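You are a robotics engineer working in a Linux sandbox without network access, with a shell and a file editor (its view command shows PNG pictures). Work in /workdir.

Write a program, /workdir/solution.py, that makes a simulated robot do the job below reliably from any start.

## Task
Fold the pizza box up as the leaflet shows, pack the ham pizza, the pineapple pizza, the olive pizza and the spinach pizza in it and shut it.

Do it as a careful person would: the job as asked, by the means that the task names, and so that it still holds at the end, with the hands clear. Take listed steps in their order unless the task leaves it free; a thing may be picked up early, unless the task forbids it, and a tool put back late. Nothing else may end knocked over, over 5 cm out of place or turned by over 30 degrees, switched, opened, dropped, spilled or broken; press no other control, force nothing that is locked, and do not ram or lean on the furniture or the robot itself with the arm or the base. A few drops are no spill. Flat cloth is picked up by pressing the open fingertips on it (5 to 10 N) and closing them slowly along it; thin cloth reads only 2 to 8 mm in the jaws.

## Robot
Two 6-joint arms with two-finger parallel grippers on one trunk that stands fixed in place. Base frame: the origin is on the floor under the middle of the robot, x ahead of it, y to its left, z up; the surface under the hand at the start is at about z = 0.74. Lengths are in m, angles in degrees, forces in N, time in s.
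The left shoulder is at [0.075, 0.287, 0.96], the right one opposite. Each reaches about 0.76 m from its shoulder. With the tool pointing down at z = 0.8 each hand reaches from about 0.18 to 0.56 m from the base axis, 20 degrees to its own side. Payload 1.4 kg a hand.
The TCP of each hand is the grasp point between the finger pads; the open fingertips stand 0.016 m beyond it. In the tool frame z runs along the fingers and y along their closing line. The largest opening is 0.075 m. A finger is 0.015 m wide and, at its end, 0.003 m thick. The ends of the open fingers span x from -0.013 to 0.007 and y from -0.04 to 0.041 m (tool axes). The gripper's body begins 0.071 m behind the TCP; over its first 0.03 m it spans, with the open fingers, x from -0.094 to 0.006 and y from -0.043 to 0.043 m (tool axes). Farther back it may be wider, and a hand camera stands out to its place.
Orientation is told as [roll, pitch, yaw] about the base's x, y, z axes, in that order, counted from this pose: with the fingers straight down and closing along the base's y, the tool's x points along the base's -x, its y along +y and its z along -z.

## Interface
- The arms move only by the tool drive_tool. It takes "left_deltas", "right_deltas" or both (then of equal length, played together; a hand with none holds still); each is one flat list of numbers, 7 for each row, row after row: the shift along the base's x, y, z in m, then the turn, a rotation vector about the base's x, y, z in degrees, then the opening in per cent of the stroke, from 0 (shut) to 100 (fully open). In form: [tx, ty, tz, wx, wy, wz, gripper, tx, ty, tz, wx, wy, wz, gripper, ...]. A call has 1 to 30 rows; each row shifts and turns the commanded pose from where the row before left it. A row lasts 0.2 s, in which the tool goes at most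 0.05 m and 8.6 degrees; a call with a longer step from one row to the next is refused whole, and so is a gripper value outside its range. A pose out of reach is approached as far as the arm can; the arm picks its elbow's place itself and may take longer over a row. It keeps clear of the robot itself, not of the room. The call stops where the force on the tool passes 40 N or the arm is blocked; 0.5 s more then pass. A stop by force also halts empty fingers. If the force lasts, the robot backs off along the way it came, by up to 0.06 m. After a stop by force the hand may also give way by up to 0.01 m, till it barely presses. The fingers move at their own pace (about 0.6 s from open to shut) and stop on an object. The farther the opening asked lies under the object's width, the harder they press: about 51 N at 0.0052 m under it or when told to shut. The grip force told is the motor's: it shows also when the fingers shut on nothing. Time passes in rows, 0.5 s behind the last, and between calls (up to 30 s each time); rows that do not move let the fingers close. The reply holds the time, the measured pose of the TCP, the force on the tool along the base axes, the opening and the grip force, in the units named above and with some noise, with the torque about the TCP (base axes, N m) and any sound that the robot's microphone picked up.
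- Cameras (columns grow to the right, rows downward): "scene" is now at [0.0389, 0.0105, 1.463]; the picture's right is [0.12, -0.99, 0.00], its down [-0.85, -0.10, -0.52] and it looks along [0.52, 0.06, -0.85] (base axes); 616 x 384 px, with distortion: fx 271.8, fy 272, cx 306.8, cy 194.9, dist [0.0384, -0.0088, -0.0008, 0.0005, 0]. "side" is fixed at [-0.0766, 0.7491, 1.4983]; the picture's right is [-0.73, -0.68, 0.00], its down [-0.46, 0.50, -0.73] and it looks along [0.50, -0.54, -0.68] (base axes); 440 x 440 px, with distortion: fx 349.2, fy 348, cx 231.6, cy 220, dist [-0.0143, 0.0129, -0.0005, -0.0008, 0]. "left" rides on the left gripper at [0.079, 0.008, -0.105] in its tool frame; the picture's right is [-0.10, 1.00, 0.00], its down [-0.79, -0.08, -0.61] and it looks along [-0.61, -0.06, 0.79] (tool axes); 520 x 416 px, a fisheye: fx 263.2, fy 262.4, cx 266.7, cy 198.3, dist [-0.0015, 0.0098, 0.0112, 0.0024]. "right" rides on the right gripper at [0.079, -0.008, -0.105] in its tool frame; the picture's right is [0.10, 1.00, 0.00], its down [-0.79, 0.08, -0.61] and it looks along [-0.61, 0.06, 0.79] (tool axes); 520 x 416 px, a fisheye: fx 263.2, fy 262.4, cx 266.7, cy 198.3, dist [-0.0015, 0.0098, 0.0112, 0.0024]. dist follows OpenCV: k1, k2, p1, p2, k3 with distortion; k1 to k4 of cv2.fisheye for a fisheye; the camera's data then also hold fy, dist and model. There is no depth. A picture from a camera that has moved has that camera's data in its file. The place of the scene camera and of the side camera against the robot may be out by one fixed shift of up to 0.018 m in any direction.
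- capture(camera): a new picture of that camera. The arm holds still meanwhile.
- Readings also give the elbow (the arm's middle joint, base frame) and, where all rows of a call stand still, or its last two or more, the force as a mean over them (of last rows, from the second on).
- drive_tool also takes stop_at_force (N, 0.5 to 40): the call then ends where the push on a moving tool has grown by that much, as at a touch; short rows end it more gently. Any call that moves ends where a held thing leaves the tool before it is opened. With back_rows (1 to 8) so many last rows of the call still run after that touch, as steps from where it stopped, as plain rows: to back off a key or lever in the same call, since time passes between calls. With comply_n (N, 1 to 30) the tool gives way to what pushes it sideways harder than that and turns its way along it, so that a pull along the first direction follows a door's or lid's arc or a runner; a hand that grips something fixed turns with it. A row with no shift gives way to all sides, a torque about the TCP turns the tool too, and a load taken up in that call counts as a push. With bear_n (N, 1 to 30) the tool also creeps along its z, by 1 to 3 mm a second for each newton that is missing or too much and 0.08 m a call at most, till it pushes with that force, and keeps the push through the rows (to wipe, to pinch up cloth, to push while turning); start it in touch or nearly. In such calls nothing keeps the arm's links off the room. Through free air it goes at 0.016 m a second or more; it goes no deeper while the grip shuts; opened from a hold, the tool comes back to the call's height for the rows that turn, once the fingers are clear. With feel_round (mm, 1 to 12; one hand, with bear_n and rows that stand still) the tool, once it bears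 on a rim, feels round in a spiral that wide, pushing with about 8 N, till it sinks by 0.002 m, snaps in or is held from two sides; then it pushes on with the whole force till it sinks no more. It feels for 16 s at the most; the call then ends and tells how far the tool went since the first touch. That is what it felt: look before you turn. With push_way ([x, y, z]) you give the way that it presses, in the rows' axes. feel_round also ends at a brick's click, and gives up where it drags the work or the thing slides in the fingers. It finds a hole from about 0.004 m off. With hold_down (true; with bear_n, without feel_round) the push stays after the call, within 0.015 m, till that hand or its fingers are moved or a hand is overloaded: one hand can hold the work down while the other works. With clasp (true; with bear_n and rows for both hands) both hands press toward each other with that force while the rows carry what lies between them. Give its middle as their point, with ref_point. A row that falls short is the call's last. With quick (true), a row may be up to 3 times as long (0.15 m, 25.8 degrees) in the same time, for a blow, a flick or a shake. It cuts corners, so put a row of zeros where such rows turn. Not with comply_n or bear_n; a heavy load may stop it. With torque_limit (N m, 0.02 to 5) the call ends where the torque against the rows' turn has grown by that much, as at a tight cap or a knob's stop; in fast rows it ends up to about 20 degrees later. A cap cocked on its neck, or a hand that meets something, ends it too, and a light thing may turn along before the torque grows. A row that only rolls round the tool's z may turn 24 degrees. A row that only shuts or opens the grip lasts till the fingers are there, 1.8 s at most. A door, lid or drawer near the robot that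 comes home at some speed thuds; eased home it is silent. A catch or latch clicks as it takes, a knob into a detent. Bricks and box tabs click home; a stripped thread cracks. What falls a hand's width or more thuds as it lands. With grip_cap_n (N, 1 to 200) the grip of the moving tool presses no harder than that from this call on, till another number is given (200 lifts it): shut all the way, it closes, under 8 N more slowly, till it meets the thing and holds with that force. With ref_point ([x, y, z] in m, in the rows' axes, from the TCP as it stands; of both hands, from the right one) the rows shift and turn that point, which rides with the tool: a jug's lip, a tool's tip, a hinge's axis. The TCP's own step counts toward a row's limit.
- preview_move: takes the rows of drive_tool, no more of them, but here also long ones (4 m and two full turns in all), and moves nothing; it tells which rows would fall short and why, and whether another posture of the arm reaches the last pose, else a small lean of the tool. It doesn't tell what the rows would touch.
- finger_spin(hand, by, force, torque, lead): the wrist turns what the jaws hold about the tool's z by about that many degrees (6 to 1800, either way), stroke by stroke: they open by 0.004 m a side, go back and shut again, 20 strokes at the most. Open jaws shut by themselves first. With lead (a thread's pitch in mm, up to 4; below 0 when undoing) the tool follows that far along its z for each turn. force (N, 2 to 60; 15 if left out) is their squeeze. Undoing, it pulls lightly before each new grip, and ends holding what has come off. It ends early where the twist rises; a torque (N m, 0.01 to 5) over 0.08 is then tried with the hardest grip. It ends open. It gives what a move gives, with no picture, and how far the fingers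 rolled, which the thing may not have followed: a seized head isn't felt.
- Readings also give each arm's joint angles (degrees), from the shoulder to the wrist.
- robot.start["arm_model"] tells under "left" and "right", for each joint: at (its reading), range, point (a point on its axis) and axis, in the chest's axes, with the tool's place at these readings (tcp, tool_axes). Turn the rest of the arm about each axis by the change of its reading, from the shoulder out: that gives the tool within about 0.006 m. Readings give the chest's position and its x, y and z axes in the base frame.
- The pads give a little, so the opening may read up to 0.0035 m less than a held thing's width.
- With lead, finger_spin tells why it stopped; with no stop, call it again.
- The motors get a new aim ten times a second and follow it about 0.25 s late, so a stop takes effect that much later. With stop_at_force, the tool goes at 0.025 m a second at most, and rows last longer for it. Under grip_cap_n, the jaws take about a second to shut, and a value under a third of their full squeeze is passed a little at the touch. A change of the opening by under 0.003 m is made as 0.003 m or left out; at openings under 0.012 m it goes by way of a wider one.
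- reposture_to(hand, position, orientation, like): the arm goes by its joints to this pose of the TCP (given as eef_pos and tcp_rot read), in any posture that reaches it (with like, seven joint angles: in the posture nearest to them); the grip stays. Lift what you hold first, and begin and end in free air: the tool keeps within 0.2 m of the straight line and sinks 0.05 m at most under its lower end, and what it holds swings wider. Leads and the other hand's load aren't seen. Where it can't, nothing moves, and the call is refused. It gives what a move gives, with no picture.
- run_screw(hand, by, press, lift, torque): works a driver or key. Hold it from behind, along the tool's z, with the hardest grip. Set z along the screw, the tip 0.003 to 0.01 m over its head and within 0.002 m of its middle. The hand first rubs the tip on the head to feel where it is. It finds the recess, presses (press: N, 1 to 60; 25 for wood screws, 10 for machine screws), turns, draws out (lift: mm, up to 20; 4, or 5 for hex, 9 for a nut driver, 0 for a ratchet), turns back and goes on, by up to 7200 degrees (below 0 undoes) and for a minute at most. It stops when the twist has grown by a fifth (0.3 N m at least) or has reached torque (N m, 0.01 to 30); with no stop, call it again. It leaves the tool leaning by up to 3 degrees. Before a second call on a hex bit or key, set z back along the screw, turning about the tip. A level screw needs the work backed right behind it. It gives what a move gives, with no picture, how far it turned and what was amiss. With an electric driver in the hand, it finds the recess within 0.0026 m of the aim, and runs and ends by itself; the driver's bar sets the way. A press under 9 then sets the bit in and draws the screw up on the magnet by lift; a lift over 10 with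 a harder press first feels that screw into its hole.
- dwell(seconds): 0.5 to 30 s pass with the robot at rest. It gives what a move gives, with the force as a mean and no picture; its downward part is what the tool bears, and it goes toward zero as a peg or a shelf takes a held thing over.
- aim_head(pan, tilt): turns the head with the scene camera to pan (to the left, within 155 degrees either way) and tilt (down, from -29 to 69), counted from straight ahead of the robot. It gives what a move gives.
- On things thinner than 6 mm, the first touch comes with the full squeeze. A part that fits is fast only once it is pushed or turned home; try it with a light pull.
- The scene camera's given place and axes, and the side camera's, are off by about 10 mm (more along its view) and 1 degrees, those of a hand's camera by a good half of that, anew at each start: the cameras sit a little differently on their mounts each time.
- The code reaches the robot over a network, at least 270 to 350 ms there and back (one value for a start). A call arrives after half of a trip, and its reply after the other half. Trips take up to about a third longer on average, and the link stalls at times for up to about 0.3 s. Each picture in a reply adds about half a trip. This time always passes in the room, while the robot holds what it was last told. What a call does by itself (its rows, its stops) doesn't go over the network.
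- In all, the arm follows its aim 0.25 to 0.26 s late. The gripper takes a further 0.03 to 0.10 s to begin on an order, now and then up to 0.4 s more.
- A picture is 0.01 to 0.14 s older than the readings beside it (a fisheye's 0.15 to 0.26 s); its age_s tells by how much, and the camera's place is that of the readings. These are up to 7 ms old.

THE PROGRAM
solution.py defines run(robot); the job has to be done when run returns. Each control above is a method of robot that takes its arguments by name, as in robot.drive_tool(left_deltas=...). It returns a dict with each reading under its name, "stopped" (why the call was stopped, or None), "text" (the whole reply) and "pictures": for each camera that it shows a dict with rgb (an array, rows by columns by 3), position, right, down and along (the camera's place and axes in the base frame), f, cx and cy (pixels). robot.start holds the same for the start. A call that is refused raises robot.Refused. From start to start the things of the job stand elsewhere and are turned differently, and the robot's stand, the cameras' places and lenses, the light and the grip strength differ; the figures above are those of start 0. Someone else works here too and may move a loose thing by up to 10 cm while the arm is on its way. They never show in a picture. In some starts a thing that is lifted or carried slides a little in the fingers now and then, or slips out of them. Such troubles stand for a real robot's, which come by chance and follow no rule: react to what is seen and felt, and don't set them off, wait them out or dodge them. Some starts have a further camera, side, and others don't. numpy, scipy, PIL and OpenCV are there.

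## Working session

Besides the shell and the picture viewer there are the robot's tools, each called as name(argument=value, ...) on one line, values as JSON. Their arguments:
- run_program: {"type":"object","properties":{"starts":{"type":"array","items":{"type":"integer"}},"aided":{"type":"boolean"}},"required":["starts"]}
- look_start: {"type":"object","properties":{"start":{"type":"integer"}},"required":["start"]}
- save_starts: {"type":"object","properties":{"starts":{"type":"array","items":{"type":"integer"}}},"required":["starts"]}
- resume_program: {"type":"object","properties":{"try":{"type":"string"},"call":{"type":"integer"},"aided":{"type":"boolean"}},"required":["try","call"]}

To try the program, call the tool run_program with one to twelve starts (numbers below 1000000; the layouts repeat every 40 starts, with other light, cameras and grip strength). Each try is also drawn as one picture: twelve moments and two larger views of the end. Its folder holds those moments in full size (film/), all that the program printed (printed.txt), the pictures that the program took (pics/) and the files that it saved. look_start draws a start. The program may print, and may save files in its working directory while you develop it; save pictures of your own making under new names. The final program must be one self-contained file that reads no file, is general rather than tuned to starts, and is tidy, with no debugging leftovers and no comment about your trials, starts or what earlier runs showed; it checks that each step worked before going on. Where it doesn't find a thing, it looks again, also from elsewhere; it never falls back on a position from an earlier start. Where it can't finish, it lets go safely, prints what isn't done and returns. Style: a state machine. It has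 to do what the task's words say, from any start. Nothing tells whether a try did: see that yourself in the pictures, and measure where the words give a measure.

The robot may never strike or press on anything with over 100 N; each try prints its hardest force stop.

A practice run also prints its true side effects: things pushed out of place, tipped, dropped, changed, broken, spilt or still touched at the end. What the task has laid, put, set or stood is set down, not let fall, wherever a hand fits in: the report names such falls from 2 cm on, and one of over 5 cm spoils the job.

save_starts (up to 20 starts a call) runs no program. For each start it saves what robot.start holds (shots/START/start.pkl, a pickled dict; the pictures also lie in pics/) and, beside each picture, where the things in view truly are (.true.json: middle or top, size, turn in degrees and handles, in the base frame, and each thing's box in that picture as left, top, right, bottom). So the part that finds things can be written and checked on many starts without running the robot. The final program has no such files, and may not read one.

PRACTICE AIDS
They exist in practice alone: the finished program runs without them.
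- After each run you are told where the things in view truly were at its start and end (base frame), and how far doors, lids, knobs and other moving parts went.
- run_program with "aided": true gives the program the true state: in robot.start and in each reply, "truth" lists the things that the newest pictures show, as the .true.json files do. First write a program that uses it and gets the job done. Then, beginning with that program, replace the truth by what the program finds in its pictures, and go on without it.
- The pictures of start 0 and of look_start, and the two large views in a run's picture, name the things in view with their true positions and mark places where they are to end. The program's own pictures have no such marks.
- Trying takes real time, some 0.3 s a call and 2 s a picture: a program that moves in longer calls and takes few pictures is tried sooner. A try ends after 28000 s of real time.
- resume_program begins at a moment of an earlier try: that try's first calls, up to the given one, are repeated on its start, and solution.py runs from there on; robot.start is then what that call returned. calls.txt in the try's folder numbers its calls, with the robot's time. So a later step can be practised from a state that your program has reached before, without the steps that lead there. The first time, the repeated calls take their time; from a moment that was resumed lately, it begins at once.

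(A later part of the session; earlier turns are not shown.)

```bash
cd /workdir && cat fin/h_job.py
```

```text
# ---------------------------------------------------------------- the job

SLOT_PLACES = [(36, 36), (-32, 36), (36, -36), (-32, -36)]
ATTEMPTS = 6


class State(Enum):
    SURVEY = 'finding the blank, the pizzas and the leaflet'
    SIDES = 'raising the side walls'
    SECOND_HAND = 'sighting the right hand in'
    EARS = 'folding the ears in'
    INNER_WALL = 'creasing the inner wall'
    FRONT_WALL = 'raising the front wall'
    LOCK = 'locking the inner wall over the ears'
    LID_EDGES = 'folding up the wings and the flap of the lid'
    BACK_WALL = 'raising the back wall'
    PACK = 'packing the pizzas'
    SHUT = 'shutting the lid'
    DONE = 'done'


def slots(u, v):
    return [Slot(u, v, twist, slant) for slant in (-24, -10) for twist in (35, 55)]


class Job(Worker):
    """The state machine: each state does its step, checks it and names the next state."""

    def __init__(self, robot):
        super().__init__(robot)
        self.state, self.setbacks = State.SURVEY, Counter()
        self.board, self.packed = None, []

    def run(self):
        while self.state is not State.DONE:
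            if self.setbacks[self.state] >= ATTEMPTS:
                states = list(State)
                print('Not done:', '; '.join(state.value for state in states[states.index(self.state):-1]) + '.')
                return
            self.step()
        print('The box is folded, packed and shut.')

    def step(self):
        try:
            if self.setbacks[self.state] and self.state is not State.SURVEY:
                self.find_things()
            self.state = getattr(self, self.state.name.lower())()
        except (Setback, self.robot.Refused) as setback:
            print(f'Setback in {self.state.value}: {setback}')
            self.setbacks[self.state] += 1
            self.free_hands()

    def free_hands(self):
        """Let go, rise and park; a hand that is stopped on the way tries again from where it is."""
        for arm, _ in product(self.arms.values(), range(3)):
            arm.relax()
            try:
                if arm.want.place[2] < TABLE + 150:
                    gap = min(arm.width + 20, OPEN) if arm.width > 1.5 else 0
                    self.do(arm, [arm.want.but(gap=gap, hold=0.4), arm.want.free(90 * unit(arm.want.turn[:, 2] + UP), gap=gap)], IN_ROOM)
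                self.park(arm)
            except (Setback, self.robot.Refused):
                continue

    def find_things(self):
        """Find the box, the board and the leaflet with the head, turned another way if need be."""
        for pan, tilt in ((18, 58), (5, 52), (30, 64)):
            self.robot.aim_head(pan=pan, tilt=tilt)
            self.robot.dwell(seconds=0.5)
            picture = self.picture()
            placing, score = find_box(picture, self.belief)
            if score > 0.25:
                self.belief.reset(BOX, placing, (12, 12, 3))
                self.belief.loosen(MOUNT['scene'], (1, 1, 1, 0.2, 0.2, 0.2))
                self.study([picture])
                if self.place_things(picture):
                    return picture
        raise Setback('the box, the board and the leaflet are not all in sight')

    def place_things(self, picture):
        self.belief.place(picture)
        (board, board_score), (leaflet, leaflet_score) = find_board(picture), find_leaflet(picture)
        if board_score > 0.45:
            self.board = table_frame(*board)
            self.things['board'] = block(self.board, (-BOARD / 2, -BOARD / 2, -99), (BOARD / 2, BOARD / 2, BOARD_TOP))
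            self.things['pizzas'] = block(self.board, (-74, -74, -99), (74, 74, BOARD_TOP + PIZZA_TOP))
        if leaflet_score > 0.7:
            origin, axes = table_frame(*leaflet)
            normals, offsets = self.things['leaflet'] = block((origin, axes), (0, 0, -99), LEAFLET)
            normals[3] = axes @ unit(vec(-1, 0, LEAFLET_SLOPE))
            offsets[3] = normals[3] @ origin
        return len(self.things) == 3

    def survey(self):
        self.belief.reset(np.arange(len(DOUBT)), 0, DOUBT)
        self.things = {}
        for arm in self.arms.values():
            self.park(arm)
        picture = self.find_things()
        self.calibrate(self.left)
        self.place_things(picture)
        return State.SIDES

    def angles(self, *likely):
        """The angles at which a panel is sought: any, once something has gone wrong."""
        return ANY_ANGLE if self.setbacks[self.state] else likely

    def fold(self, flaps, later=()):
        """Stroke a panel over until it stays at its angle."""
        flap, goal = self.arrange(flaps, later), flaps[0].goal
        self.look(self.left, flap.views(), flap.panel, self.angles(self.belief[flap.panel]))
        for _ in range(8):
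            angle = self.belief[flap.panel]
            if angle >= goal:
                return
            if self.room(flap.needs())[0] < 0:
                flap = self.arrange(flaps, later)
            self.perform(self.left, flap.approach(angle))
            self.do(self.left, flap.lift(self.level(flap)) if angle < FLAT else flap.push(angle))
            self.look(self.left, flap.views(), flap.panel, np.arange(2, min(2.5 * angle + 40, 100), 8))
            goal -= 2 * (angle > flap.goal - 12)
        raise Setback(f'the {flap.panel} does not stay up')

    def level(self, flap):
        """Land astride a flat panel and find the roll at which both fingertips bear."""
        arm, roll = self.left, 2.4
        self.do(arm, [flap.levelled(roll).free(-3 * UP, speed=60)])
        for step in (0.7, 0.7, 0.7, 0.5, 0.4, 0.3):
            self.do(arm, [flap.levelled(roll)])
            share = 0.5 - arm.moment @ self.belief.frame()[1] @ np.cross(UP, flap.out) / (flap.force * arm.width)
            if 0.3 < share < 0.9:
                break
            roll += step * np.sign(0.5 - share)
        return roll

    def sides(self):
        back_ears = [[Ear(side, BACK)] for side in (LEFT, RIGHT)]
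        self.fold(side_walls(LEFT))
        self.fold(side_walls(RIGHT), back_ears)
        return State.SECOND_HAND

    def second_hand(self):
        self.arrange([Ear(RIGHT, BACK)], [[Ear(LEFT, BACK)]])
        self.park(self.left)
        self.calibrate(self.right)
        return State.EARS

    def ears(self):
        ears = [Ear(RIGHT, BACK), Ear(LEFT, BACK), Ear(RIGHT, FRONT), Ear(LEFT, FRONT)]
        steps = [[ear] for ear in ears] + [inner_walls(), hooks()]
        for k, ear in enumerate(ears):
            if self.belief[ear.panel] < ear.goal - 4:
                self.arrange([ear], steps[k + 1:k + 3])
                self.fold_ear(ear)
        return State.INNER_WALL

    def fold_ear(self, ear):
        arm, helper = self.arms[ear.hand], self.arms[ear.helper]
        self.park(helper)
        self.look(arm, ear.views(), ear.panel, self.angles(-12, -3))
        self.perform(helper, ear.holder())
        for pinches in range(4):
            if self.belief[ear.panel] < 38:
                self.perform(arm, ear.sweep())
                self.look(arm, ear.views(), ear.panel, range(0, 80, 8))
            if self.belief[ear.panel] >= ear.goal - 2 * pinches:
                self.let_go(helper)
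                return
            if self.belief[ear.panel] >= 38:
                self.perform(arm, ear.pinch(4 * pinches))
                self.look(arm, ear.views(), ear.panel, range(44, 110, 8))
        raise Setback(f'the {ear.panel} does not stay in')

    def inner_wall(self):
        self.park(self.right)
        self.fold(inner_walls(), [hooks(), [FrontWall()]])
        return State.FRONT_WALL

    def front_wall(self):
        self.fold(hooks(), [[FrontWall()]])
        return State.LOCK

    def lock(self):
        front, arm, helper = self.arrange([FrontWall()]), self.left, self.right
        self.look(arm, hooks()[0].views(), 'front wall', self.angles(self.belief['front wall']))
        if self.belief['front wall'] > 80:
            return State.LID_EDGES
        self.perform(helper, front.holder())
        anchor = helper.place()

        def follow():
            """The held floor goes where the holding fingers go."""
            origin, axes = self.belief.frame()
            return origin + (helper.place() - anchor) * (1, 1, 0), axes

        rest = self.belief['front wall']
        self.perform(arm, front.entry(rest))
        for pose in [front.raised(angle, rest) for angle in np.linspace(rest, 84, 6)] + front.roll():
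            self.do(arm, [pose], follow())
            arm.correct(vec(1, 1, 1, 3, 3, 3))
        for panel, angle in (('front wall', 50), ('wall top', 25), ('inner wall', 87)):
            self.belief.expect(panel, angle, 10)
        if arm.width > 26:
            raise Setback('the inner wall has not rolled over')
        arm.trim[:] = 0
        for gap, force in ((18, 17), (22, 22), (26, 26)):
            self.do(arm, [front.straddle(gap, force, hold=0.8)], follow())
            if arm.place()[2] < TABLE + 9:
                break
        frame, self.clicks = follow(), 0
        self.let_go(helper)
        self.park(helper)
        self.do(arm, front.lock(31), frame)
        self.do(arm, [arm.want.free(0, gap=12), arm.want.free(0, gap=OPEN, hold=0.4), arm.want.free(95 * UP, gap=OPEN)], IN_ROOM)
        if self.clicks:
            for panel, angle in (('wall top', 88), ('inner wall', 91)):
                self.belief.expect(panel, angle, 1)
        self.look(arm, hooks()[0].views(), 'front wall', range(42, 92, 8), moved=10)
        if self.belief['front wall'] < 80:
            raise Setback('the tabs do not hold in their slots')
        return State.LID_EDGES

    def lid_edges(self):
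        steps = [wings(LEFT), wings(RIGHT), lid_flaps()]
        for k, flaps in enumerate(steps):
            self.fold(flaps, steps[k + 1:])
        return State.BACK_WALL

    def back_wall(self):
        back = self.arrange([BackWall()], [slots(*SLOT_PLACES[0]), slots(*SLOT_PLACES[-1])])
        self.look(self.left, [back.view()], 'back wall', self.angles(0))
        if self.belief['back wall'] < 15:
            self.perform(self.right, back.holder())
            self.perform(self.left, back.bend())
            self.let_go(self.right)
            self.park(self.right)
            self.belief.expect('lid', 1, 3)
            self.look(self.left, [back.view()], 'back wall', range(0, 60, 8), moved=8)
        if self.belief['back wall'] < 15:
            raise Setback('the back wall has not risen')
        return State.PACK

    def footing(self, place):
        """The point of the board, the box's floor or the table that lies under a place."""
        for (origin, axes), half, height in ((self.board, BOARD / 2, BOARD_TOP), (self.belief.frame(), 92, CARD)):
            if np.abs((place[:2] - origin[:2]) @ axes[:2, :2]).max() < half:
                return vec(*place[:2], TABLE + height)
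        return vec(*place[:2], TABLE)

    def spot_pizzas(self, picture, middle, reach):
        """The feet of the pizzas that a picture shows near a place."""
        found = find_pizzas(picture, middle[:2] - reach, middle[:2] + reach, self.footing(middle)[2] - TABLE)
        return [self.footing(place) for place, score in found if score > 0.55]

    def in_box(self, foot):
        origin, axes = self.belief.frame()
        return ((foot - origin) @ axes)[:2]

    def unpacked(self, feet):
        return [foot for foot in feet if all(np.linalg.norm(self.in_box(foot) - place) > 28 for place in self.packed)]

    def find_pizza(self):
        """The nearest pizza that is still to be packed: on the board, or wherever one has come to lie."""
        board, box = self.board[0], self.belief.frame()[0]
        for middle in (board, (board + box) / 2, box, *(board + shift for shift in ((-90, 0, 0), (90, 0, 0), (0, -110, 0))), box - (110, 60, 0)):
            view = Pose(middle + (-5, -5, 165), yaw(35) @ pitch(-10), OPEN)
            found = self.unpacked(self.spot_pizzas(self.picture(self.right, view, IN_ROOM), middle, 170))
            if found:
                return min(found, key=lambda foot: np.linalg.norm(foot - box)), found
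        raise Setback('no pizza is in sight')

    def take_pizza(self, slant):
        """Pick a pizza up, looking once more from just above it; gives the grip."""
        arm, (foot, others) = self.right, self.find_pizza()
        for _ in range(4):
            solids = [self.things['leaflet'], *self.box_solids(NAMES[1:]), *(disc(each) for each in others if np.linalg.norm(each - foot) > 35)]
            grip = max((holding_pizza(foot, twist, slant) for twist in (35, 10, 60, -15, 85, -40)),
                       key=lambda grip: min(arm.room_for([grip.but(gap=OPEN), grip.free(70 * UP)], [part[None] for part in IN_ROOM], solids)[0], 12))
            self.perform(arm, [grip.free(70 * UP, gap=OPEN), grip.free(30 * UP, gap=OPEN)], IN_ROOM)
            others = self.unpacked(self.spot_pizzas(self.picture(arm), foot, 130))
            if not others:
                raise Setback('the pizza is gone')
            old, foot = foot, min(others, key=lambda each: np.linalg.norm(each - foot))
            if np.linalg.norm(foot - old) < 18:
                grip = grip.moved(foot - old)
                self.do(arm, [grip.free(24 * UP, gap=OPEN), grip.free(0, gap=OPEN, speed=60, hold=0.2), grip.but(hold=1.6), grip.moved(70 * UP, speed=100)], IN_ROOM)
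                if self.holds_pizza():
                    return grip
                break
        raise Setback('the pizza is not in the jaws')

    def holds_pizza(self):
        return self.right.want.cap == PIZZA_GRIP and 28 < self.right.width < 58

    def set_down(self, grip, frame):
        self.do(self.right, [grip.moved(45 * UP, hold=0.4)], frame)
        self.right.correct()
        self.do(self.right, [grip.moved(-2 * UP, speed=60, hold=0.4), grip.free(0, gap=62, hold=0.6), grip.free(100 * UP, gap=62)], frame)

    def deliver(self, slot):
        """Bring a pizza over its slot, make sure of the box and set it down; after a mishap it goes back where it lay."""
        arm, above = self.right, slot.pose().moved(80 * UP, speed=120, hold=0.2)
        grip = self.take_pizza(slot.slant)
        try:
            self.travel(arm, above)
            if not self.study([self.picture(arm)]):
                self.travel(arm, grip.moved(120 * UP, speed=120), IN_ROOM)
                self.find_things()
            self.travel(arm, above)
            if not self.holds_pizza():
                raise Setback('the pizza has slipped out')
        except Setback:
            if self.holds_pizza():
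                self.travel(arm, grip.moved(80 * UP, speed=120), IN_ROOM)
                self.set_down(grip, IN_ROOM)
            raise
        self.set_down(slot.pose(), None)

    def pack(self):
        while len(self.packed) < 4:
            free = [place for place in SLOT_PLACES if all(np.linalg.norm(place - each) > 35 for each in self.packed)]
            slot = self.arrange(slots(*free[0]), [slots(*free[-1])])
            self.park(self.left)
            self.deliver(slot)
            picture = self.look(self.right, [slot.view()])[0]
            places = [self.in_box(foot) for foot in self.spot_pizzas(picture, self.belief.frame()[0], 100)]
            places = [place for place in places if np.linalg.norm(place - free[0]) < 20]
            if not places:
                raise Setback('the pizza does not lie in its place')
            self.packed.append(places[0])
        return State.SHUT

    def lid_is_shut(self):
        """Measure the lid from before the box, whether it has stayed down or sprung back."""
        pictures = [self.picture(self.left, Pose(vec(-115, v, z), pitch(-5), OPEN)) for v, z in ((-20, 190), (70, 140))]
        for wall in (88, 42):
            self.belief.expect('back wall', wall, 5)
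            if self.study(pictures, 'lid', range(-6, 95, 8), moved=10):
                return self.belief['back wall'] + self.belief['lid'] > 174
        raise Setback('the lid is not where it should be')

    def shut(self):
        arm = self.left
        self.park(self.right)
        if not (self.setbacks[self.state] and self.lid_is_shut()):
            lid = self.arrange([Lid(slant, self.belief['back wall'], self.belief['lid']) for slant in (-12, -25)])
            self.look(arm, [lid.view()], 'back wall', [self.belief['back wall']])
            lid = Lid(lid.slant, self.belief['back wall'], self.belief['lid'])
            self.perform(arm, lid.draw())
            self.belief.expect('back wall', 90, 2)
            self.study([self.picture(arm)], 'lid', (32, 40, 48), moved=15)
            self.do(arm, lid.tuck())
            self.do(arm, [arm.want.free(0), arm.want.free(90 * UP)], IN_ROOM)
            if not self.lid_is_shut():
                raise Setback('the lid does not stay shut')
        self.park(arm)
        return State.DONE


def run(robot):
    Job(robot).run()
```

```bash
cd /workdir && cat fin/a_base.py fin/b_box.py
```

```text
"""Fold a pizza box from its flat blank, pack four pizzas in it and shut it.

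Lengths are in mm, angles in degrees, forces in N. The box frame lies on the table under the middle
of the box's floor, with u toward the lid, v to the left and z up.
"""
import re
from collections import Counter
from copy import deepcopy
from dataclasses import dataclass, field, replace
from enum import Enum
from itertools import groupby, product

import cv2
import numpy as np
from scipy.ndimage import gaussian_filter1d
from scipy.spatial.transform import Rotation

HANDS = ('left', 'right')
TABLE = 740.0
OPEN = 75.0
UP = np.array([0.0, 0.0, 1.0])
DOWN = np.diag([-1.0, 1.0, -1.0])
DEGREE = np.pi / 180


def sin(degrees):
    return np.sin(degrees * DEGREE)


def cos(degrees):
    return np.cos(degrees * DEGREE)


def vec(*parts):
    return np.array(parts, float)


def unit(vectors):
    return vectors / (np.linalg.norm(vectors, axis=-1, keepdims=True) + 1e-12)


def rotation(degrees):
    return cv2.Rodrigues(np.asarray(degrees, float) * DEGREE)[0]


def turned(matrices, vectors):
    return (matrices @ vectors[..., None])[..., 0]


def turn_of(matrices):
    """Rotation vectors, in degrees."""
    sine = (matrices - np.swapaxes(matrices, -1, -2))[..., (2, 0, 1), (1, 2, 0)] / 2
    angle = np.arctan2(np.linalg.norm(sine, axis=-1), (np.trace(matrices, axis1=-2, axis2=-1) - 1) / 2)
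    return unit(sine) * angle[..., None] / DEGREE


def yaw(degrees):
    return rotation((0, 0, degrees))


def pitch(degrees):
    return rotation((0, degrees, 0))


def lean(toward, degrees):
    """The turn that tips the upright toward a level direction."""
    return rotation(vec(-toward[1], toward[0], 0) * degrees)


def table_frame(x, y, heading):
    return vec(x, y, TABLE), yaw(heading)


# ---------------------------------------------------------------- the arms

JOINTS = [0, 1, 3, 4, 5, 6]
STIFFNESS = vec(80, 80, 80, 10, 10, 10) * 1000 * DEGREE ** 2
FRICTION = vec(0.15, 1.15, 0.87, 0.65, 0.7, 0.6)
SAG = vec(0, -0.05, -0.25, 0.05, 0, 0)


class Chain:
    """Kinematics of one arm, for one posture or for many at once."""

    def __init__(self, model, chest):
        self.rest = np.array(model['at'])[JOINTS]
        self.limits = np.array(model['range'], float)[JOINTS].T
        self.points = 1000 * (np.array(model['point'])[JOINTS] + chest)
        self.axes = unit(np.array(model['axis'])[JOINTS])
        self.spins = np.cross(np.eye(3), self.axes[:, None])
        self.tcp = 1000 * (np.array(model['tcp']) + chest)
        self.tool = Rotation.from_matrix(np.array(model['tool_axes']).T).as_matrix()

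    def forward(self, joints, point=np.zeros(3)):
        """Place of a point of the tool, the tool's axes, and how both move with each joint."""
        angles = (joints - self.rest)[..., None, None]
        steps = np.eye(3) + sin(angles) * self.spins + (1 - cos(angles)) * (self.spins @ self.spins)
        turn, shift = np.eye(3), np.zeros(3)
        points, axes = np.empty((2, *joints.shape, 3))
        for i in range(6):
            points[..., i, :], axes[..., i, :] = turn @ self.points[i] + shift, turn @ self.axes[i]
            turn = turn @ steps[..., i, :, :]
            shift = points[..., i, :] - turn @ self.points[i]
        tool = turn @ self.tool
        place = turn @ self.tcp + shift + turned(tool, point)
        rates = np.concatenate([np.cross(axes, place[..., None, :] - points) * DEGREE, axes], -1)
        return place, tool, np.swapaxes(rates, -1, -2)

    def inverse(self, place, tool, joints=None, point=np.zeros(3), limits=None):
        """Joint angles for a pose, found from a guess, and by how much they miss it."""
        if joints is None:
            way, sense = place - self.points[0], self.axes[0, 2]
            swing = sense * np.arctan2(way[..., 1], way[..., 0]) / DEGREE
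            roll = (swing + sense * np.arctan2(tool[..., 0, 1], tool[..., 1, 1]) / DEGREE + 180) % 360 - 180
            joints = np.stack(np.broadcast_arrays(swing, 30.0, 90.0, 60.0, 90.0, roll), -1)
        weight = vec(1, 1, 1, 1.75, 1.75, 1.75)
        for _ in range(16):
            at, axes, rates = self.forward(joints, point)
            error = np.concatenate([place - at, turn_of(tool @ np.swapaxes(axes, -1, -2))], -1) * weight
            if np.abs(error).max() < 0.05:
                break
            rates = np.swapaxes(rates * weight[:, None], -1, -2)
            step = np.linalg.solve(rates @ np.swapaxes(rates, -1, -2) + 0.01 * np.eye(6), rates @ error[..., None])[..., 0]
            joints = joints + step / np.maximum(np.abs(step).max(-1, keepdims=True) / 20, 1)
            if limits is not None:
                joints = np.clip(joints, *limits)
        return joints, np.linalg.norm(error, axis=-1)


# ---------------------------------------------------------------- the box

CARD = 3.0


def both_sides(name, parent, outline):
    mirrored = [(u, -v) for u, v in outline]
    return {'left ' + name: (parent.format('left'), outline), 'right ' + name: (parent.format('right'), mirrored)}


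# Each panel of the blank: the panel that it hangs on, and its outline, beginning with its hinge.
PANELS = {
    'floor': (None, [(-89, -94), (-89, 94), (89, 94), (89, -94)]),
    **both_sides('side', 'floor', [(-86, 94), (86, 94), (86, 142), (-86, 142)]),
    **both_sides('front ear', '{} side', [(-86, 140), (-86, 97), (-146, 97), (-146, 131), (-126, 140)]),
    **both_sides('back ear', '{} side', [(86, 140), (86, 97), (141, 97), (141, 131), (121, 140)]),
    'front wall': ('floor', [(-89, -95), (-89, 95), (-137, 95), (-137, -95)]),
    'wall top': ('front wall', [(-137, -91.5), (-137, 91.5), (-144.5, 91.5), (-144.5, -91.5)]),
    'inner wall': ('wall top', [(-144.5, -91), (-144.5, 91), (-191, 88), (-191, -88)]),
    'back wall': ('floor', [(89, -94.5), (89, 94.5), (137, 94.5), (137, -94.5)]),
    'lid': ('back wall', [(137, -90.5), (137, 90.5), (305, 90.5), (305, -90.5)]),
    **both_sides('wing', 'lid', [(297, 90.5), (143, 90.5), (152, 107), (168, 120), (186, 130), (283, 130)]),
    'flap': ('lid', [(305, -86.5), (305, 86.5), (345.5, 74), (345.5, -74)]),
}
NAMES = list(PANELS)
SLOTS = [((-82.7, 35), (-82.7, 68)), ((-82.7, -35), (-82.7, -68))]
CUT, INSIDE, OUTSIDE, SLOT = range(4)


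class Blank:
    """The panels as a hinged body, with the edges, creases and slots that pictures show of it."""

    def __init__(self):
        self.outlines = [np.array([(u, v, 0) for u, v in outline], float) for _, outline in PANELS.values()]
        self.parents = [NAMES.index(parent) if parent else 0 for parent, _ in PANELS.values()]
        self.outward = []
        for corners in self.outlines:
            normals = unit(np.cross(np.roll(corners, -1, 0) - corners, UP))
            self.outward.append(normals * np.sign(normals[0] @ (corners[0] - corners.mean(0))))
        self.carries = np.eye(len(NAMES), dtype=bool)
        for k in range(1, len(NAMES)):
            self.carries[k] |= self.carries[self.parents[k]]
        marks = [(0, SLOT, vec(*a, 0), vec(*b, 0), vec(1, 0, 0)) for a, b in SLOTS]
        for k, corners in enumerate(self.outlines[1:], 1):
            for i, (a, b) in enumerate(zip(corners, np.roll(corners, -1, 0))):
                pieces = round(np.linalg.norm(b - a) / 28)
                kinds = (INSIDE, OUTSIDE) if i == 0 else () if self.bears_hinge(k, (a + b) / 2) else (CUT,)
                cuts = np.linspace(a, b, pieces + 1)
                marks += [(k, kind, *ends, self.outward[k][i]) for kind in kinds for ends in zip(cuts, cuts[1:])]
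        self.panel, self.kind, starts, ends, self.across = map(np.array, zip(*marks))
        self.points = np.linspace(0.92 * starts + 0.08 * ends, 0.08 * starts + 0.92 * ends, 8, axis=1)

    def bears_hinge(self, k, point):
        return any(abs((point - self.outlines[j][0]) @ self.outward[j][0]) < 0.5
                   for j in range(1, len(NAMES)) if self.parents[j] == k)

    def pose(self, origin, axes, folds):
        """Turn and shift that take each panel from the blank to its place, and the hinges' points and axes."""
        turns, shifts, pivots, hinges = [axes], [origin + UP * CARD / 2], [], []
        for k in range(1, len(NAMES)):
            turn, shift = turns[self.parents[k]], shifts[self.parents[k]]
            hinge = np.cross(UP, self.outward[k][0])
            pivots.append(turn @ self.outlines[k][0] + shift)
            hinges.append(turn @ hinge)
            turns.append(turn @ rotation(hinge * folds[k - 1]))
            shifts.append(pivots[-1] - turns[-1] @ self.outlines[k][0])
        return np.array(turns), np.array(shifts), np.array(pivots), np.array(hinges)

    def crossings(self, turns, shifts, eye, points):
        """For each panel, the share of the way from the eye to each point at which it is met, or infinity."""
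        shares = []
        for turn, shift, corners, normals in zip(turns, shifts, self.outlines, self.outward):
            start, way = (eye - shift) @ turn, (points - eye) @ turn
            share = -start[2] / (way[..., 2] + 1e-9)
            inside = ((start + share[..., None] * way) @ normals.T < (corners * normals).sum(1) + 0.5).all(-1)
            shares.append(np.where(inside & (share > 0), share, np.inf))
        return np.array(shares)

    def marks(self, turns, shifts, eye):
        """Points along each mark, the way across it, whether the eye sees them, and how the mark looks."""
        turn, above = turns[self.panel], turns[np.array(self.parents)[self.panel], :, 2]
        points = np.einsum('mij,mkj->mki', turn, self.points) + shifts[self.panel, None]
        face, across, to_eye = turn[:, :, 2], np.einsum('mij,mj->mi', turn, self.across), eye - points.mean(1)
        bend = (face * above).sum(1)
        corner = (face + above) / np.maximum(1 + bend, 0.6)[:, None]
        near_face = face * (np.sign((face * to_eye).sum(1)) * ((across * to_eye).sum(1) < 0))[:, None]
        kind = self.kind[:, None]
        points += CARD / 2 * np.select([kind == CUT, kind == INSIDE, kind == OUTSIDE], [near_face, corner, -corner], 0.5 * face)[:, None]
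        shares = self.crossings(turns, shifts, eye, points)
        own = np.nonzero(self.kind == CUT)[0]
        shares[self.panel[own], own] = np.inf
        seen = shares.min(0) > 0.998
        seen[(self.kind == OUTSIDE) & (bend > 0.8) & (face[:, 2] > 0.5)] = False
        alone = np.isinf(self.crossings(turns, shifts, eye, points.mean(1) + 6 * across).min(0))
        on_wood = (self.kind == CUT) & alone & (np.abs(face[:, 2]) > 0.7)
        faint = (self.kind == INSIDE) & (bend > 0.9)
        return points, across, seen, on_wood, faint


BLANK = Blank()
```

```bash
cd /workdir && cat fin/c_vision.py fin/d_scene.py
```

```text
# ---------------------------------------------------------------- pictures

PLATFORM = (165.0, 880.0)
FINGERTIPS = np.array([(6, -39.5, 16), (6, 39.5, 16)], float)
FINGER_SHADE = np.array([(-0.06, -0.03), (0.04, -0.05), (0.6, 0.6), (0.79, 0.75), (0.79, 2), (-0.6, 2), (-0.6, 0.92), (-0.06, 0.92)])


class Picture:
    """One picture with its lens, its light and its hue, which tells card from wood."""

    def __init__(self, name, data, arm=None):
        self.name, self.rgb = name, np.asarray(data['rgb'])
        self.fisheye, self.lens = data['model'] == 'fisheye', np.array(data['dist'], float)
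        self.matrix = np.array([(data['f'], 0, data['cx']), (0, data['fy'], data['cy']), (0, 0, 1)], float)
        self.eye = 1000 * np.array(data['position'])
        self.axes = Rotation.from_matrix(np.array([data['right'], data['down'], data['along']]).T).as_matrix()
        self.arm, self.joints = arm, arm and arm.read_joints
        tcp, tool = arm.chain.forward(self.joints)[:2] if arm else (np.zeros(3), np.eye(3))
        self.mount = (self.eye - tcp) @ tool, tool.T @ self.axes
        self.colour = np.log(cv2.GaussianBlur(self.rgb.astype(np.float32), (0, 0), 0.7) + 4)
        self.light, self.hue = self.colour.mean(2), self.colour @ np.float32([1, -1.35, 0.35])
        self.warmth = self.colour[..., 0] - self.colour[..., 2]
        self.clear = np.ones(self.light.shape, np.float32)

    def project(self, points):
        x, y, z = np.moveaxis((points - self.eye) @ self.axes, -1, 0)
        k = self.lens
        if self.fisheye:
            off = np.hypot(x, y) + 1e-9
            angle = np.minimum(np.arctan2(off, z), 1.6)
            scale = angle * np.polyval([*k[3::-1], 1], angle ** 2) / off
            flat = np.stack([x * scale, y * scale], -1)
        else:
            a, b = x / np.maximum(z, 1), y / np.maximum(z, 1)
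            square = np.minimum(a * a + b * b, 3)
            scale = np.polyval([k[4], k[1], k[0], 1], square) + 2 * k[2] * b + 2 * k[3] * a
            flat = np.stack([a * scale + k[3] * square, b * scale + k[2] * square], -1)
        return flat * self.matrix.diagonal()[:2] + self.matrix[:2, 2]

    def rates(self, points):
        """How far points move in the picture for each mm along x, y and z."""
        return np.swapaxes(self.project(points[:, None] + np.eye(3)) - self.project(points)[:, None], 1, 2)

    @staticmethod
    def sample(layer, pixels):
        flat = pixels.reshape(len(pixels), -1, 2).astype(np.float32)
        return cv2.remap(layer, flat, None, cv2.INTER_LINEAR).reshape(pixels.shape[:-1] + layer.shape[2:])

    def shade_fingers(self, tips):
        along = tips[1] - tips[0]
        down = vec(-along[1], along[0])
        self.clear[:] = 1
        for tip, outward in zip(tips, (-along, along)):
            cv2.fillPoly(self.clear, [np.int32(tip + FINGER_SHADE @ [outward, down])], 0)

    def fingertip(self, guess):
        """The top of the dark finger near a pixel, or None."""
        corner = np.int32(guess) - 32
        patch = np.exp(self.light[corner[1]:corner[1] + 64, corner[0]:corner[0] + 64])
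        patch = cv2.resize(patch, None, fx=4, fy=4, interpolation=cv2.INTER_CUBIC)
        dark, bright = np.percentile(patch, [3, 70])
        disc = cv2.getStructuringElement(cv2.MORPH_ELLIPSE, (13, 13))
        labels = cv2.connectedComponents(cv2.morphologyEx(np.uint8(patch < (dark + bright) / 2), cv2.MORPH_OPEN, disc))[1]
        rows, columns = np.nonzero(labels == np.bincount(labels[-1], minlength=2)[1:].argmax() + 1)
        if dark > 0.7 * bright or len(rows) == 0 or rows[0] == 0:
            return None
        return corner + vec(columns[rows < rows[0] + 12].mean() + 0.5, rows[0]) / 4 - 0.5

    def lines(self, pixels, normals, weights, scale, on_wood, faint, reach):
        """Offsets and strengths of the four best lines that run beside each mark."""
        steps = np.arange(-reach - 5, reach + 5.1, 0.5)
        grid = pixels[:, :, None] + steps[:, None] * normals[:, None, None]
        weights = weights[:, :, None] / weights.sum(1)[:, None, None]
        light, hue, clear = ((self.sample(layer, grid) * weights).sum(1) for layer in (self.light, self.hue, self.clear))

        def slope(profile, width, order):
            return gaussian_filter1d(profile, 2 * width, order=order) * (2 * width) ** order

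        sharp = np.maximum(np.abs(slope(light, 1, 1)) / 0.03, slope(light, 1.2, 2) / 0.018)
        soft = np.where(scale[:, None] > 0.8, slope(light, 2.2, 2), slope(light, 1.3, 2)) / 0.007
        wood = np.maximum(slope(hue, 1.5, 1), 0) / 0.008 + 0.4 * np.minimum(sharp, 2)
        response = np.select([faint[:, None], on_wood[:, None]], [soft, wood], sharp)
        usable = cv2.erode(np.uint8(clear > 0.99), np.ones((1, 11), np.uint8))[:, 10:-10] > 0
        before, here, after = response[:, 9:-11], response[:, 10:-10], response[:, 11:-9]
        peaks = np.where(usable & (here > before) & (here >= after), np.maximum(here, 0), 0)
        places = steps[10:-10] + 0.25 * (before - after) / np.minimum(before - 2 * here + after, -1e-6)
        best = np.argsort(-peaks)[:, :4]
        strength = peaks ** 2 / (1 + peaks ** 2)
        return np.take_along_axis(places, best, 1), np.take_along_axis(strength, best, 1), strength.sum(1) / (2 * reach)


def match(rows, offsets, strengths, noise, weights, mean, spread):
    """Beam search for the choice of lines that agrees best with one state; gives its score, mean and spread."""
    scores, means, spreads = np.zeros(1), mean[None], spread[None]
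    for i in np.argsort(-strengths[:, 0] * weights):
        gain = spreads @ rows[i]
        variance = gain @ rows[i] + noise[i] ** 2
        misses = offsets[i] - (means @ rows[i])[:, None]
        odds = strengths[i] * np.exp(-0.5 * misses ** 2 / variance[:, None]) / np.sqrt(2 * np.pi * variance[:, None])
        gains = np.log(np.c_[odds + 1e-9, np.full(len(odds), 0.4)])
        settled = variance < 3 * noise[i] ** 2
        gains[settled[:, None] & (gains < gains.max(1, keepdims=True))] = -np.inf
        totals = (scores[:, None] + weights[i] * gains).ravel()
        keep = np.argsort(-totals)[:60]
        keep = keep[totals[keep] > totals[keep[0]] - 12]
        old, line = np.divmod(keep, gains.shape[1])
        share = (line < odds.shape[1]) / variance[old]
        scores = totals[keep]
        means = means[old] + gain[old] * (share * misses[old, np.minimum(line, odds.shape[1] - 1)])[:, None]
        spreads = spreads[old] - share[:, None, None] * gain[old, :, None] * gain[old, None, :]
    return scores[0], means[0], spreads[0]


# ---------------------------------------------------------------- what is known

BOX, FOLDS, SHAKE = np.arange(3), np.arange(3, 17), np.arange(17, 23)
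MOUNT = {'scene': np.arange(23, 29), 'left': np.arange(29, 35), 'right': np.arange(35, 41)}
OFFSET = {'left': np.arange(41, 47), 'right': np.arange(47, 53)}
ANY_ANGLE = range(-18, 105, 8)
DOUBT = vec(30, 30, 5, *[1] * 14, 1.5, 1.5, 1.5, 0.4, 0.4, 0.4, 15, 15, 18, 1.2, 1.2, 1.2,
            *[5, 5, 7, 0.7, 0.7, 0.7] * 2, *[1, 1.5, 2, 2.5, 2, 2] * 2)


def fold_of(panel):
    return FOLDS[NAMES.index(panel) - 1]


@dataclass
class Fit:
    score: float
    state: np.ndarray
    spread: np.ndarray
    found: np.ndarray
    sought: np.ndarray

    def tally(self, panel):
        """The marks found and sought on a panel and on those that hang on it."""
        carried = BLANK.carries[:, NAMES.index(panel)]
        return self.found[carried].sum(), self.sought[carried].sum()

    def share(self, panel='floor'):
        found, sought = self.tally(panel)
        return found / max(sought, 2.0)

    def merit(self, panel):
        found, sought = self.tally(panel)
        return self.score - 3 * (sought - found) + 30 * self.share(panel)


class Belief:
    """Kalman filter over the box's place and folds, the cameras' mounts and the offsets of the joints."""

    def __init__(self):
        self.state, self.spread = np.zeros(len(DOUBT)), np.diag(DOUBT ** 2)

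    def __getitem__(self, panel):
        return self.state[fold_of(panel)]

    def frame(self, state=None):
        return table_frame(*(self.state if state is None else state)[BOX])

    def reset(self, entries, values, doubt):
        self.state[entries] = values
        self.spread[entries], self.spread[:, entries] = 0, 0
        self.spread[entries, entries] = np.square(doubt)

    def expect(self, panel, angle, doubt):
        self.reset([fold_of(panel)], angle, doubt)

    def loosen(self, entries, doubt):
        self.spread[entries, entries] += np.square(doubt)

    def place(self, picture, state=None):
        """Put the camera where the state has it; gives, for each entry, the turn and shift of the view."""
        state = self.state if state is None else state
        turns, shifts = np.zeros((len(state), 3)), np.zeros((len(state), 3))
        mount, tcp, tool = MOUNT[picture.name], np.zeros(3), np.eye(3)
        if picture.arm:
            offset = OFFSET[picture.name]
            tcp, tool, rates = picture.arm.chain.forward(picture.joints + state[offset])
            tcp, tool = tcp + state[SHAKE[:3]], rotation(state[SHAKE[3:]]) @ tool
            turns[offset], turns[SHAKE[3:]] = rates[3:].T * DEGREE, np.eye(3) * DEGREE
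            shifts[offset], shifts[SHAKE[:3]] = rates[:3].T, np.eye(3)
            shifts -= np.cross(turns, tcp)
        picture.eye = tcp + tool @ (picture.mount[0] + state[mount[:3]])
        picture.axes = tool @ rotation(state[mount[3:]]) @ picture.mount[1]
        turns[mount[3:]] = tool.T * DEGREE
        shifts[mount] = np.r_[tool.T, -np.cross(turns[mount[3:]], picture.eye)]
        picture.tips = tcp + FINGERTIPS @ tool.T
        return -turns, -shifts

    def correct(self, rows, misses, noise):
        gain = np.linalg.solve(rows @ self.spread @ rows.T + noise ** 2 * np.eye(len(rows)), rows @ self.spread).T
        self.state = self.state + gain @ misses
        self.spread = self.spread - gain @ rows @ self.spread

    def sight_fingertips(self, pictures):
        """Learn how a hand's camera sits from where its pictures show the open fingertips."""
        picture, mount = pictures[0], MOUNT[pictures[0].name]
        self.place(picture)
        guesses = picture.project(picture.tips)
        seen = [[tip for tip in (each.fingertip(guess) for each in pictures) if tip is not None] for guess in guesses]
        if not all(seen):
            return False
        turns, shifts = self.place(picture)
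        rows = np.zeros((2, 2, len(self.state)))
        for row, tip, rates in zip(rows, picture.tips, picture.rates(picture.tips)):
            row[:, mount] = rates @ (shifts[mount] + np.cross(turns[mount], tip)).T
        self.correct(rows.reshape(4, -1), np.ravel([np.median(tips, 0) for tips in seen] - guesses), 0.7)
        return True

    def measure(self, picture, state, reach):
        """The marks that a state puts in view: how they move with the state, and the lines beside them."""
        turns, shifts = self.place(picture, state)
        origin, axes = self.frame(state)
        panel_turns, panel_shifts, pivots, hinges = BLANK.pose(origin, axes, state[FOLDS])
        turns[BOX[2]], turns[FOLDS] = UP * DEGREE, hinges * DEGREE
        shifts[BOX], shifts[FOLDS] = [(1, 0, 0), (0, 1, 0), np.cross(origin, UP) * DEGREE], np.cross(pivots, hinges) * DEGREE
        points, across, seen, on_wood, faint = BLANK.marks(panel_turns, panel_shifts, picture.eye)
        if picture.arm:
            picture.shade_fingers(picture.project(picture.tips))
        pixels = picture.project(points)
        rise = (PLATFORM[1] - points[..., 2]) / (picture.eye[2] - points[..., 2])
        seen &= (picture.sample(picture.clear, pixels) > 0.99) & (points[..., 0] + np.clip(rise, 0, 1) * (picture.eye[0] - points[..., 0]) > PLATFORM[0])
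        along = pixels[:, -1] - pixels[:, 0]
        length = np.linalg.norm(along, axis=1) * seen.mean(1)
        use = (seen.sum(1) >= 4) & (length > 4)
        if use.sum() < 6:
            return None
        points, pixels, seen, length, along, panel = points[use], pixels[use], seen[use], length[use], unit(along[use]), BLANK.panel[use]
        middles = (points * seen[..., None]).sum(1) / seen.sum(1)[:, None]
        normals = along[:, ::-1] * (1, -1)
        pulls = np.einsum('mi,mij->mj', normals, picture.rates(middles))
        outward = np.where((pulls * across[use]).sum(1) < 0, -1, 1)[:, None]
        normals, pulls = normals * outward, pulls * outward
        rows = pulls @ shifts.T + np.cross(middles, pulls) @ turns.T
        rows[:, FOLDS] *= BLANK.carries[panel, 1:]
        scale = np.linalg.norm(pulls, axis=1)
        offsets, strengths, clutter = picture.lines(pixels, normals, seen, scale, on_wood[use], faint[use], reach)
        apart = picture.project(middles) - picture.project(middles)[:, None]
        twins = (np.abs((apart * normals[:, None]).sum(2)) < 3) & (np.abs((apart * along[:, None]).sum(2)) < 0.6 * length[:, None]) & (np.abs(along @ along.T) > 0.9)
        weights = np.minimum(length / 14, 1) / np.maximum(twins.sum(1), 1)
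        return panel, rows, offsets, strengths, np.hypot(0.5, 0.8 * scale), weights, clutter

    def fit(self, picture):
        """Take up the state that explains a picture best; gives the score and the marks found and sought."""
        state, reach = self.state, 8
        marks = self.measure(picture, state, reach)
        if marks:
            reach = int(np.clip(2.2 * np.sqrt(np.percentile(((marks[1] @ self.spread) * marks[1]).sum(1), 90)), 8, 36))
        for reach in ([reach] if reach < 12 else [reach, 8]) + [8]:
            marks = self.measure(picture, state, reach)
            if not marks:
                return 0.0, np.zeros(len(NAMES)), np.zeros(len(NAMES))
            panel, rows, offsets, strengths, noise, weights, clutter = marks
            odds = strengths / (clutter[:, None] + 0.02)
            score, change, spread = match(rows, offsets, odds, noise, weights, self.state - state, self.spread)
            state = state + change
        self.state, self.spread = state, (spread + spread.T) / 2
        self.reset(SHAKE, 0, DOUBT[SHAKE])
        hits = (strengths * (np.abs(offsets - (rows @ change)[:, None]) < 2 * noise[:, None])).max(1)
        return score, *(np.bincount(panel, each, len(NAMES)) for each in (weights * np.minimum(hits / 0.5, 1), weights))

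    def explain(self, pictures, guesses):
        """What would follow from pictures if some panels stood near certain angles."""
        trial = deepcopy(self)
        for panel, angle in guesses.items():
            trial.loosen(FOLDS[BLANK.carries[1:, NAMES.index(panel)]], 5)
            trial.expect(panel, angle, 5)
        score, found, sought = map(sum, zip(*map(trial.fit, pictures)))
        return Fit(score, trial.state, trial.spread, found, sought)

    def interpret(self, pictures, panel, angles):
        """The best fit among some angles for a panel; another panel that is not seen in its place is sought too."""
        def best(panel, angles, known):
            return max((self.explain(pictures, {**known, panel: angle}) for angle in angles), key=lambda fit: fit.merit(panel))

        fit = best(panel, angles, {}) if panel else self.explain(pictures, {})
        excess = {name: np.dot(fit.tally(name), (-2, 1)) for name in NAMES[1:]}
        stray = max(excess, key=excess.get)
        if stray != panel and excess[stray] > 2.5 and fit.share() > 0.5:
            other = best(stray, ANY_ANGLE, {panel: fit.state[fold_of(panel)]} if panel else {})
            if other.share(stray) > 0.8 and other.share() > fit.share():
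                return other
        return fit


# ---------------------------------------------------------------- things on the table

BOARD, BOARD_TOP = 190.0, 10.0
PIZZA_RADIUS, PIZZA_TOP, SAUCE_RADIUS, SAUCE_TOP = 26.0, 18.0, 20.5, 13.0
LEAFLET = (193.0, 420.0, 265.0)
LEAFLET_SLOPE = 0.55


class Plan:
    """A layer of a picture seen from straight above, on a level plane."""

    def __init__(self, picture, layer, low, high, height, cell):
        self.low, self.cell = np.array(low, float), cell
        xs, ys = (np.arange(a, b, cell) for a, b in zip(low, high))
        pixels = picture.project(np.stack(np.meshgrid(xs, ys, TABLE + height, indexing='ij'), -1)[:, :, 0])
        self.values = np.where(picture.sample(picture.clear, pixels) > 0.99, picture.sample(layer, pixels), np.nan)

    def beside(self, offset):
        """The plan's values at that offset from each cell."""
        shift = np.float32([(1, 0, offset[1] / self.cell), (0, 1, offset[0] / self.cell)])
        return cv2.warpAffine(self.values, shift, self.values.shape[::-1], None, cv2.WARP_INVERSE_MAP | cv2.INTER_LINEAR, 0, np.nan)

    def peak(self, scores):
        """The place of the highest score, and that score."""
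        cell = np.unravel_index(scores.argmax(), scores.shape)
        near = np.argwhere(scores > scores[cell] - 0.03)
        near = near[np.abs(near - cell).max(1) < 4]
        return self.low + self.cell * near.mean(0), scores[cell]

    def outline(self, edges, contrast, headings):
        """Where an outline lies whose inside is higher by the contrast: x, y, heading and a score up to 1."""
        best = vec(0, 0, 0), -1.0
        for heading in headings:
            turn, scores = yaw(heading), 0
            for point, inward in edges:
                step = self.beside(turn @ (point + 7 * inward)) - self.beside(turn @ (point - 7 * inward))
                scores = scores + np.nan_to_num(np.clip(step / contrast, -1, 1))
            place, score = self.peak(scores / len(edges))
            if score > best[1]:
                best = vec(*place, heading), score
        return best


def edges_along(*corners):
    """Points along a line of corners that runs counter-clockwise, each with the way inward."""
    edges = []
    for a, b in zip(corners, corners[1:]):
        a, b = vec(*a, 0), vec(*b, 0)
        count = max(round(np.linalg.norm(b - a) / 24), 1)
        edges += [(a + (b - a) * (k + 0.5) / count, unit(np.cross(UP, b - a))) for k in range(count)]
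    return edges


def find_box(picture, belief):
    """Where the silhouette of the box, as it is folded now, stands out from the wood."""
    origin, axes = belief.frame()
    mask = np.zeros((500, 500), np.uint8)
    for outline, turn, shift in zip(BLANK.outlines, *BLANK.pose(origin, axes, belief.state[FOLDS])[:2]):
        rays = outline @ turn.T + shift - picture.eye
        shadow = (picture.eye - rays * (picture.eye[2] - TABLE - CARD) / rays[:, 2:] - origin) @ axes
        cv2.fillConvexPoly(mask, np.int32(shadow[:, :2] / 2 + 200.5), 1)
    mask = cv2.morphologyEx(mask, cv2.MORPH_CLOSE, np.ones((5, 5), np.uint8))
    contour = max(cv2.findContours(mask, cv2.RETR_EXTERNAL, cv2.CHAIN_APPROX_SIMPLE)[0], key=len)
    corners = 2.0 * (cv2.approxPolyDP(contour, 2.5, True)[::-1, 0] - 200)
    plan = Plan(picture, -picture.hue, (50, -350), (950, 650), CARD, 5)
    return plan.outline(edges_along(*corners, corners[0]), 0.04, range(-60, 61, 3))


def find_board(picture):
    plan = Plan(picture, picture.hue, (100, -550), (800, 300), BOARD_TOP, 4)
    return plan.outline(edges_along(*BOARD / 2 * vec((-1, -1), (1, -1), (1, 1), (-1, 1), (-1, -1))), 0.08, range(-45, 45, 3))


def find_leaflet(picture):
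    """The leaflet is told by the right front corner of its white foot."""
    plan = Plan(picture, -picture.warmth, (250, 50), (950, 800), 2, 5)
    return plan.outline(edges_along((0, 220), (0, 0), (LEAFLET[0] - 20, 0)), 0.35, range(-30, 41, 3))


def find_pizzas(picture, low, high, base):
    """Pizzas that lie at a height, told by their dark rings of sauce: places and scores, the best first."""
    green, warmth = (Plan(picture, layer, low, high, base + SAUCE_TOP, 1.5) for layer in (picture.colour[..., 1], picture.warmth))
    scores, bearings = 0, range(0, 360, 12)
    for bearing in bearings:
        way = vec(cos(bearing), sin(bearing))
        ring = (green.beside(way * (SAUCE_RADIUS + 3.5)) + green.beside(way * (SAUCE_RADIUS - 4.5))) / 2 - green.beside(way * SAUCE_RADIUS)
        scores = scores + np.nan_to_num(np.clip(ring / 0.2, -0.5, 1) * (warmth.beside(way * SAUCE_RADIUS) > 0.7)) / len(bearings)
    found = []
    for _ in range(6):
        place, score = green.peak(scores)
        found.append((place, score))
        cv2.circle(scores, np.int32((place - low) / green.cell)[::-1], int(1.6 * PIZZA_RADIUS / green.cell), -1, -1)
    return found
```

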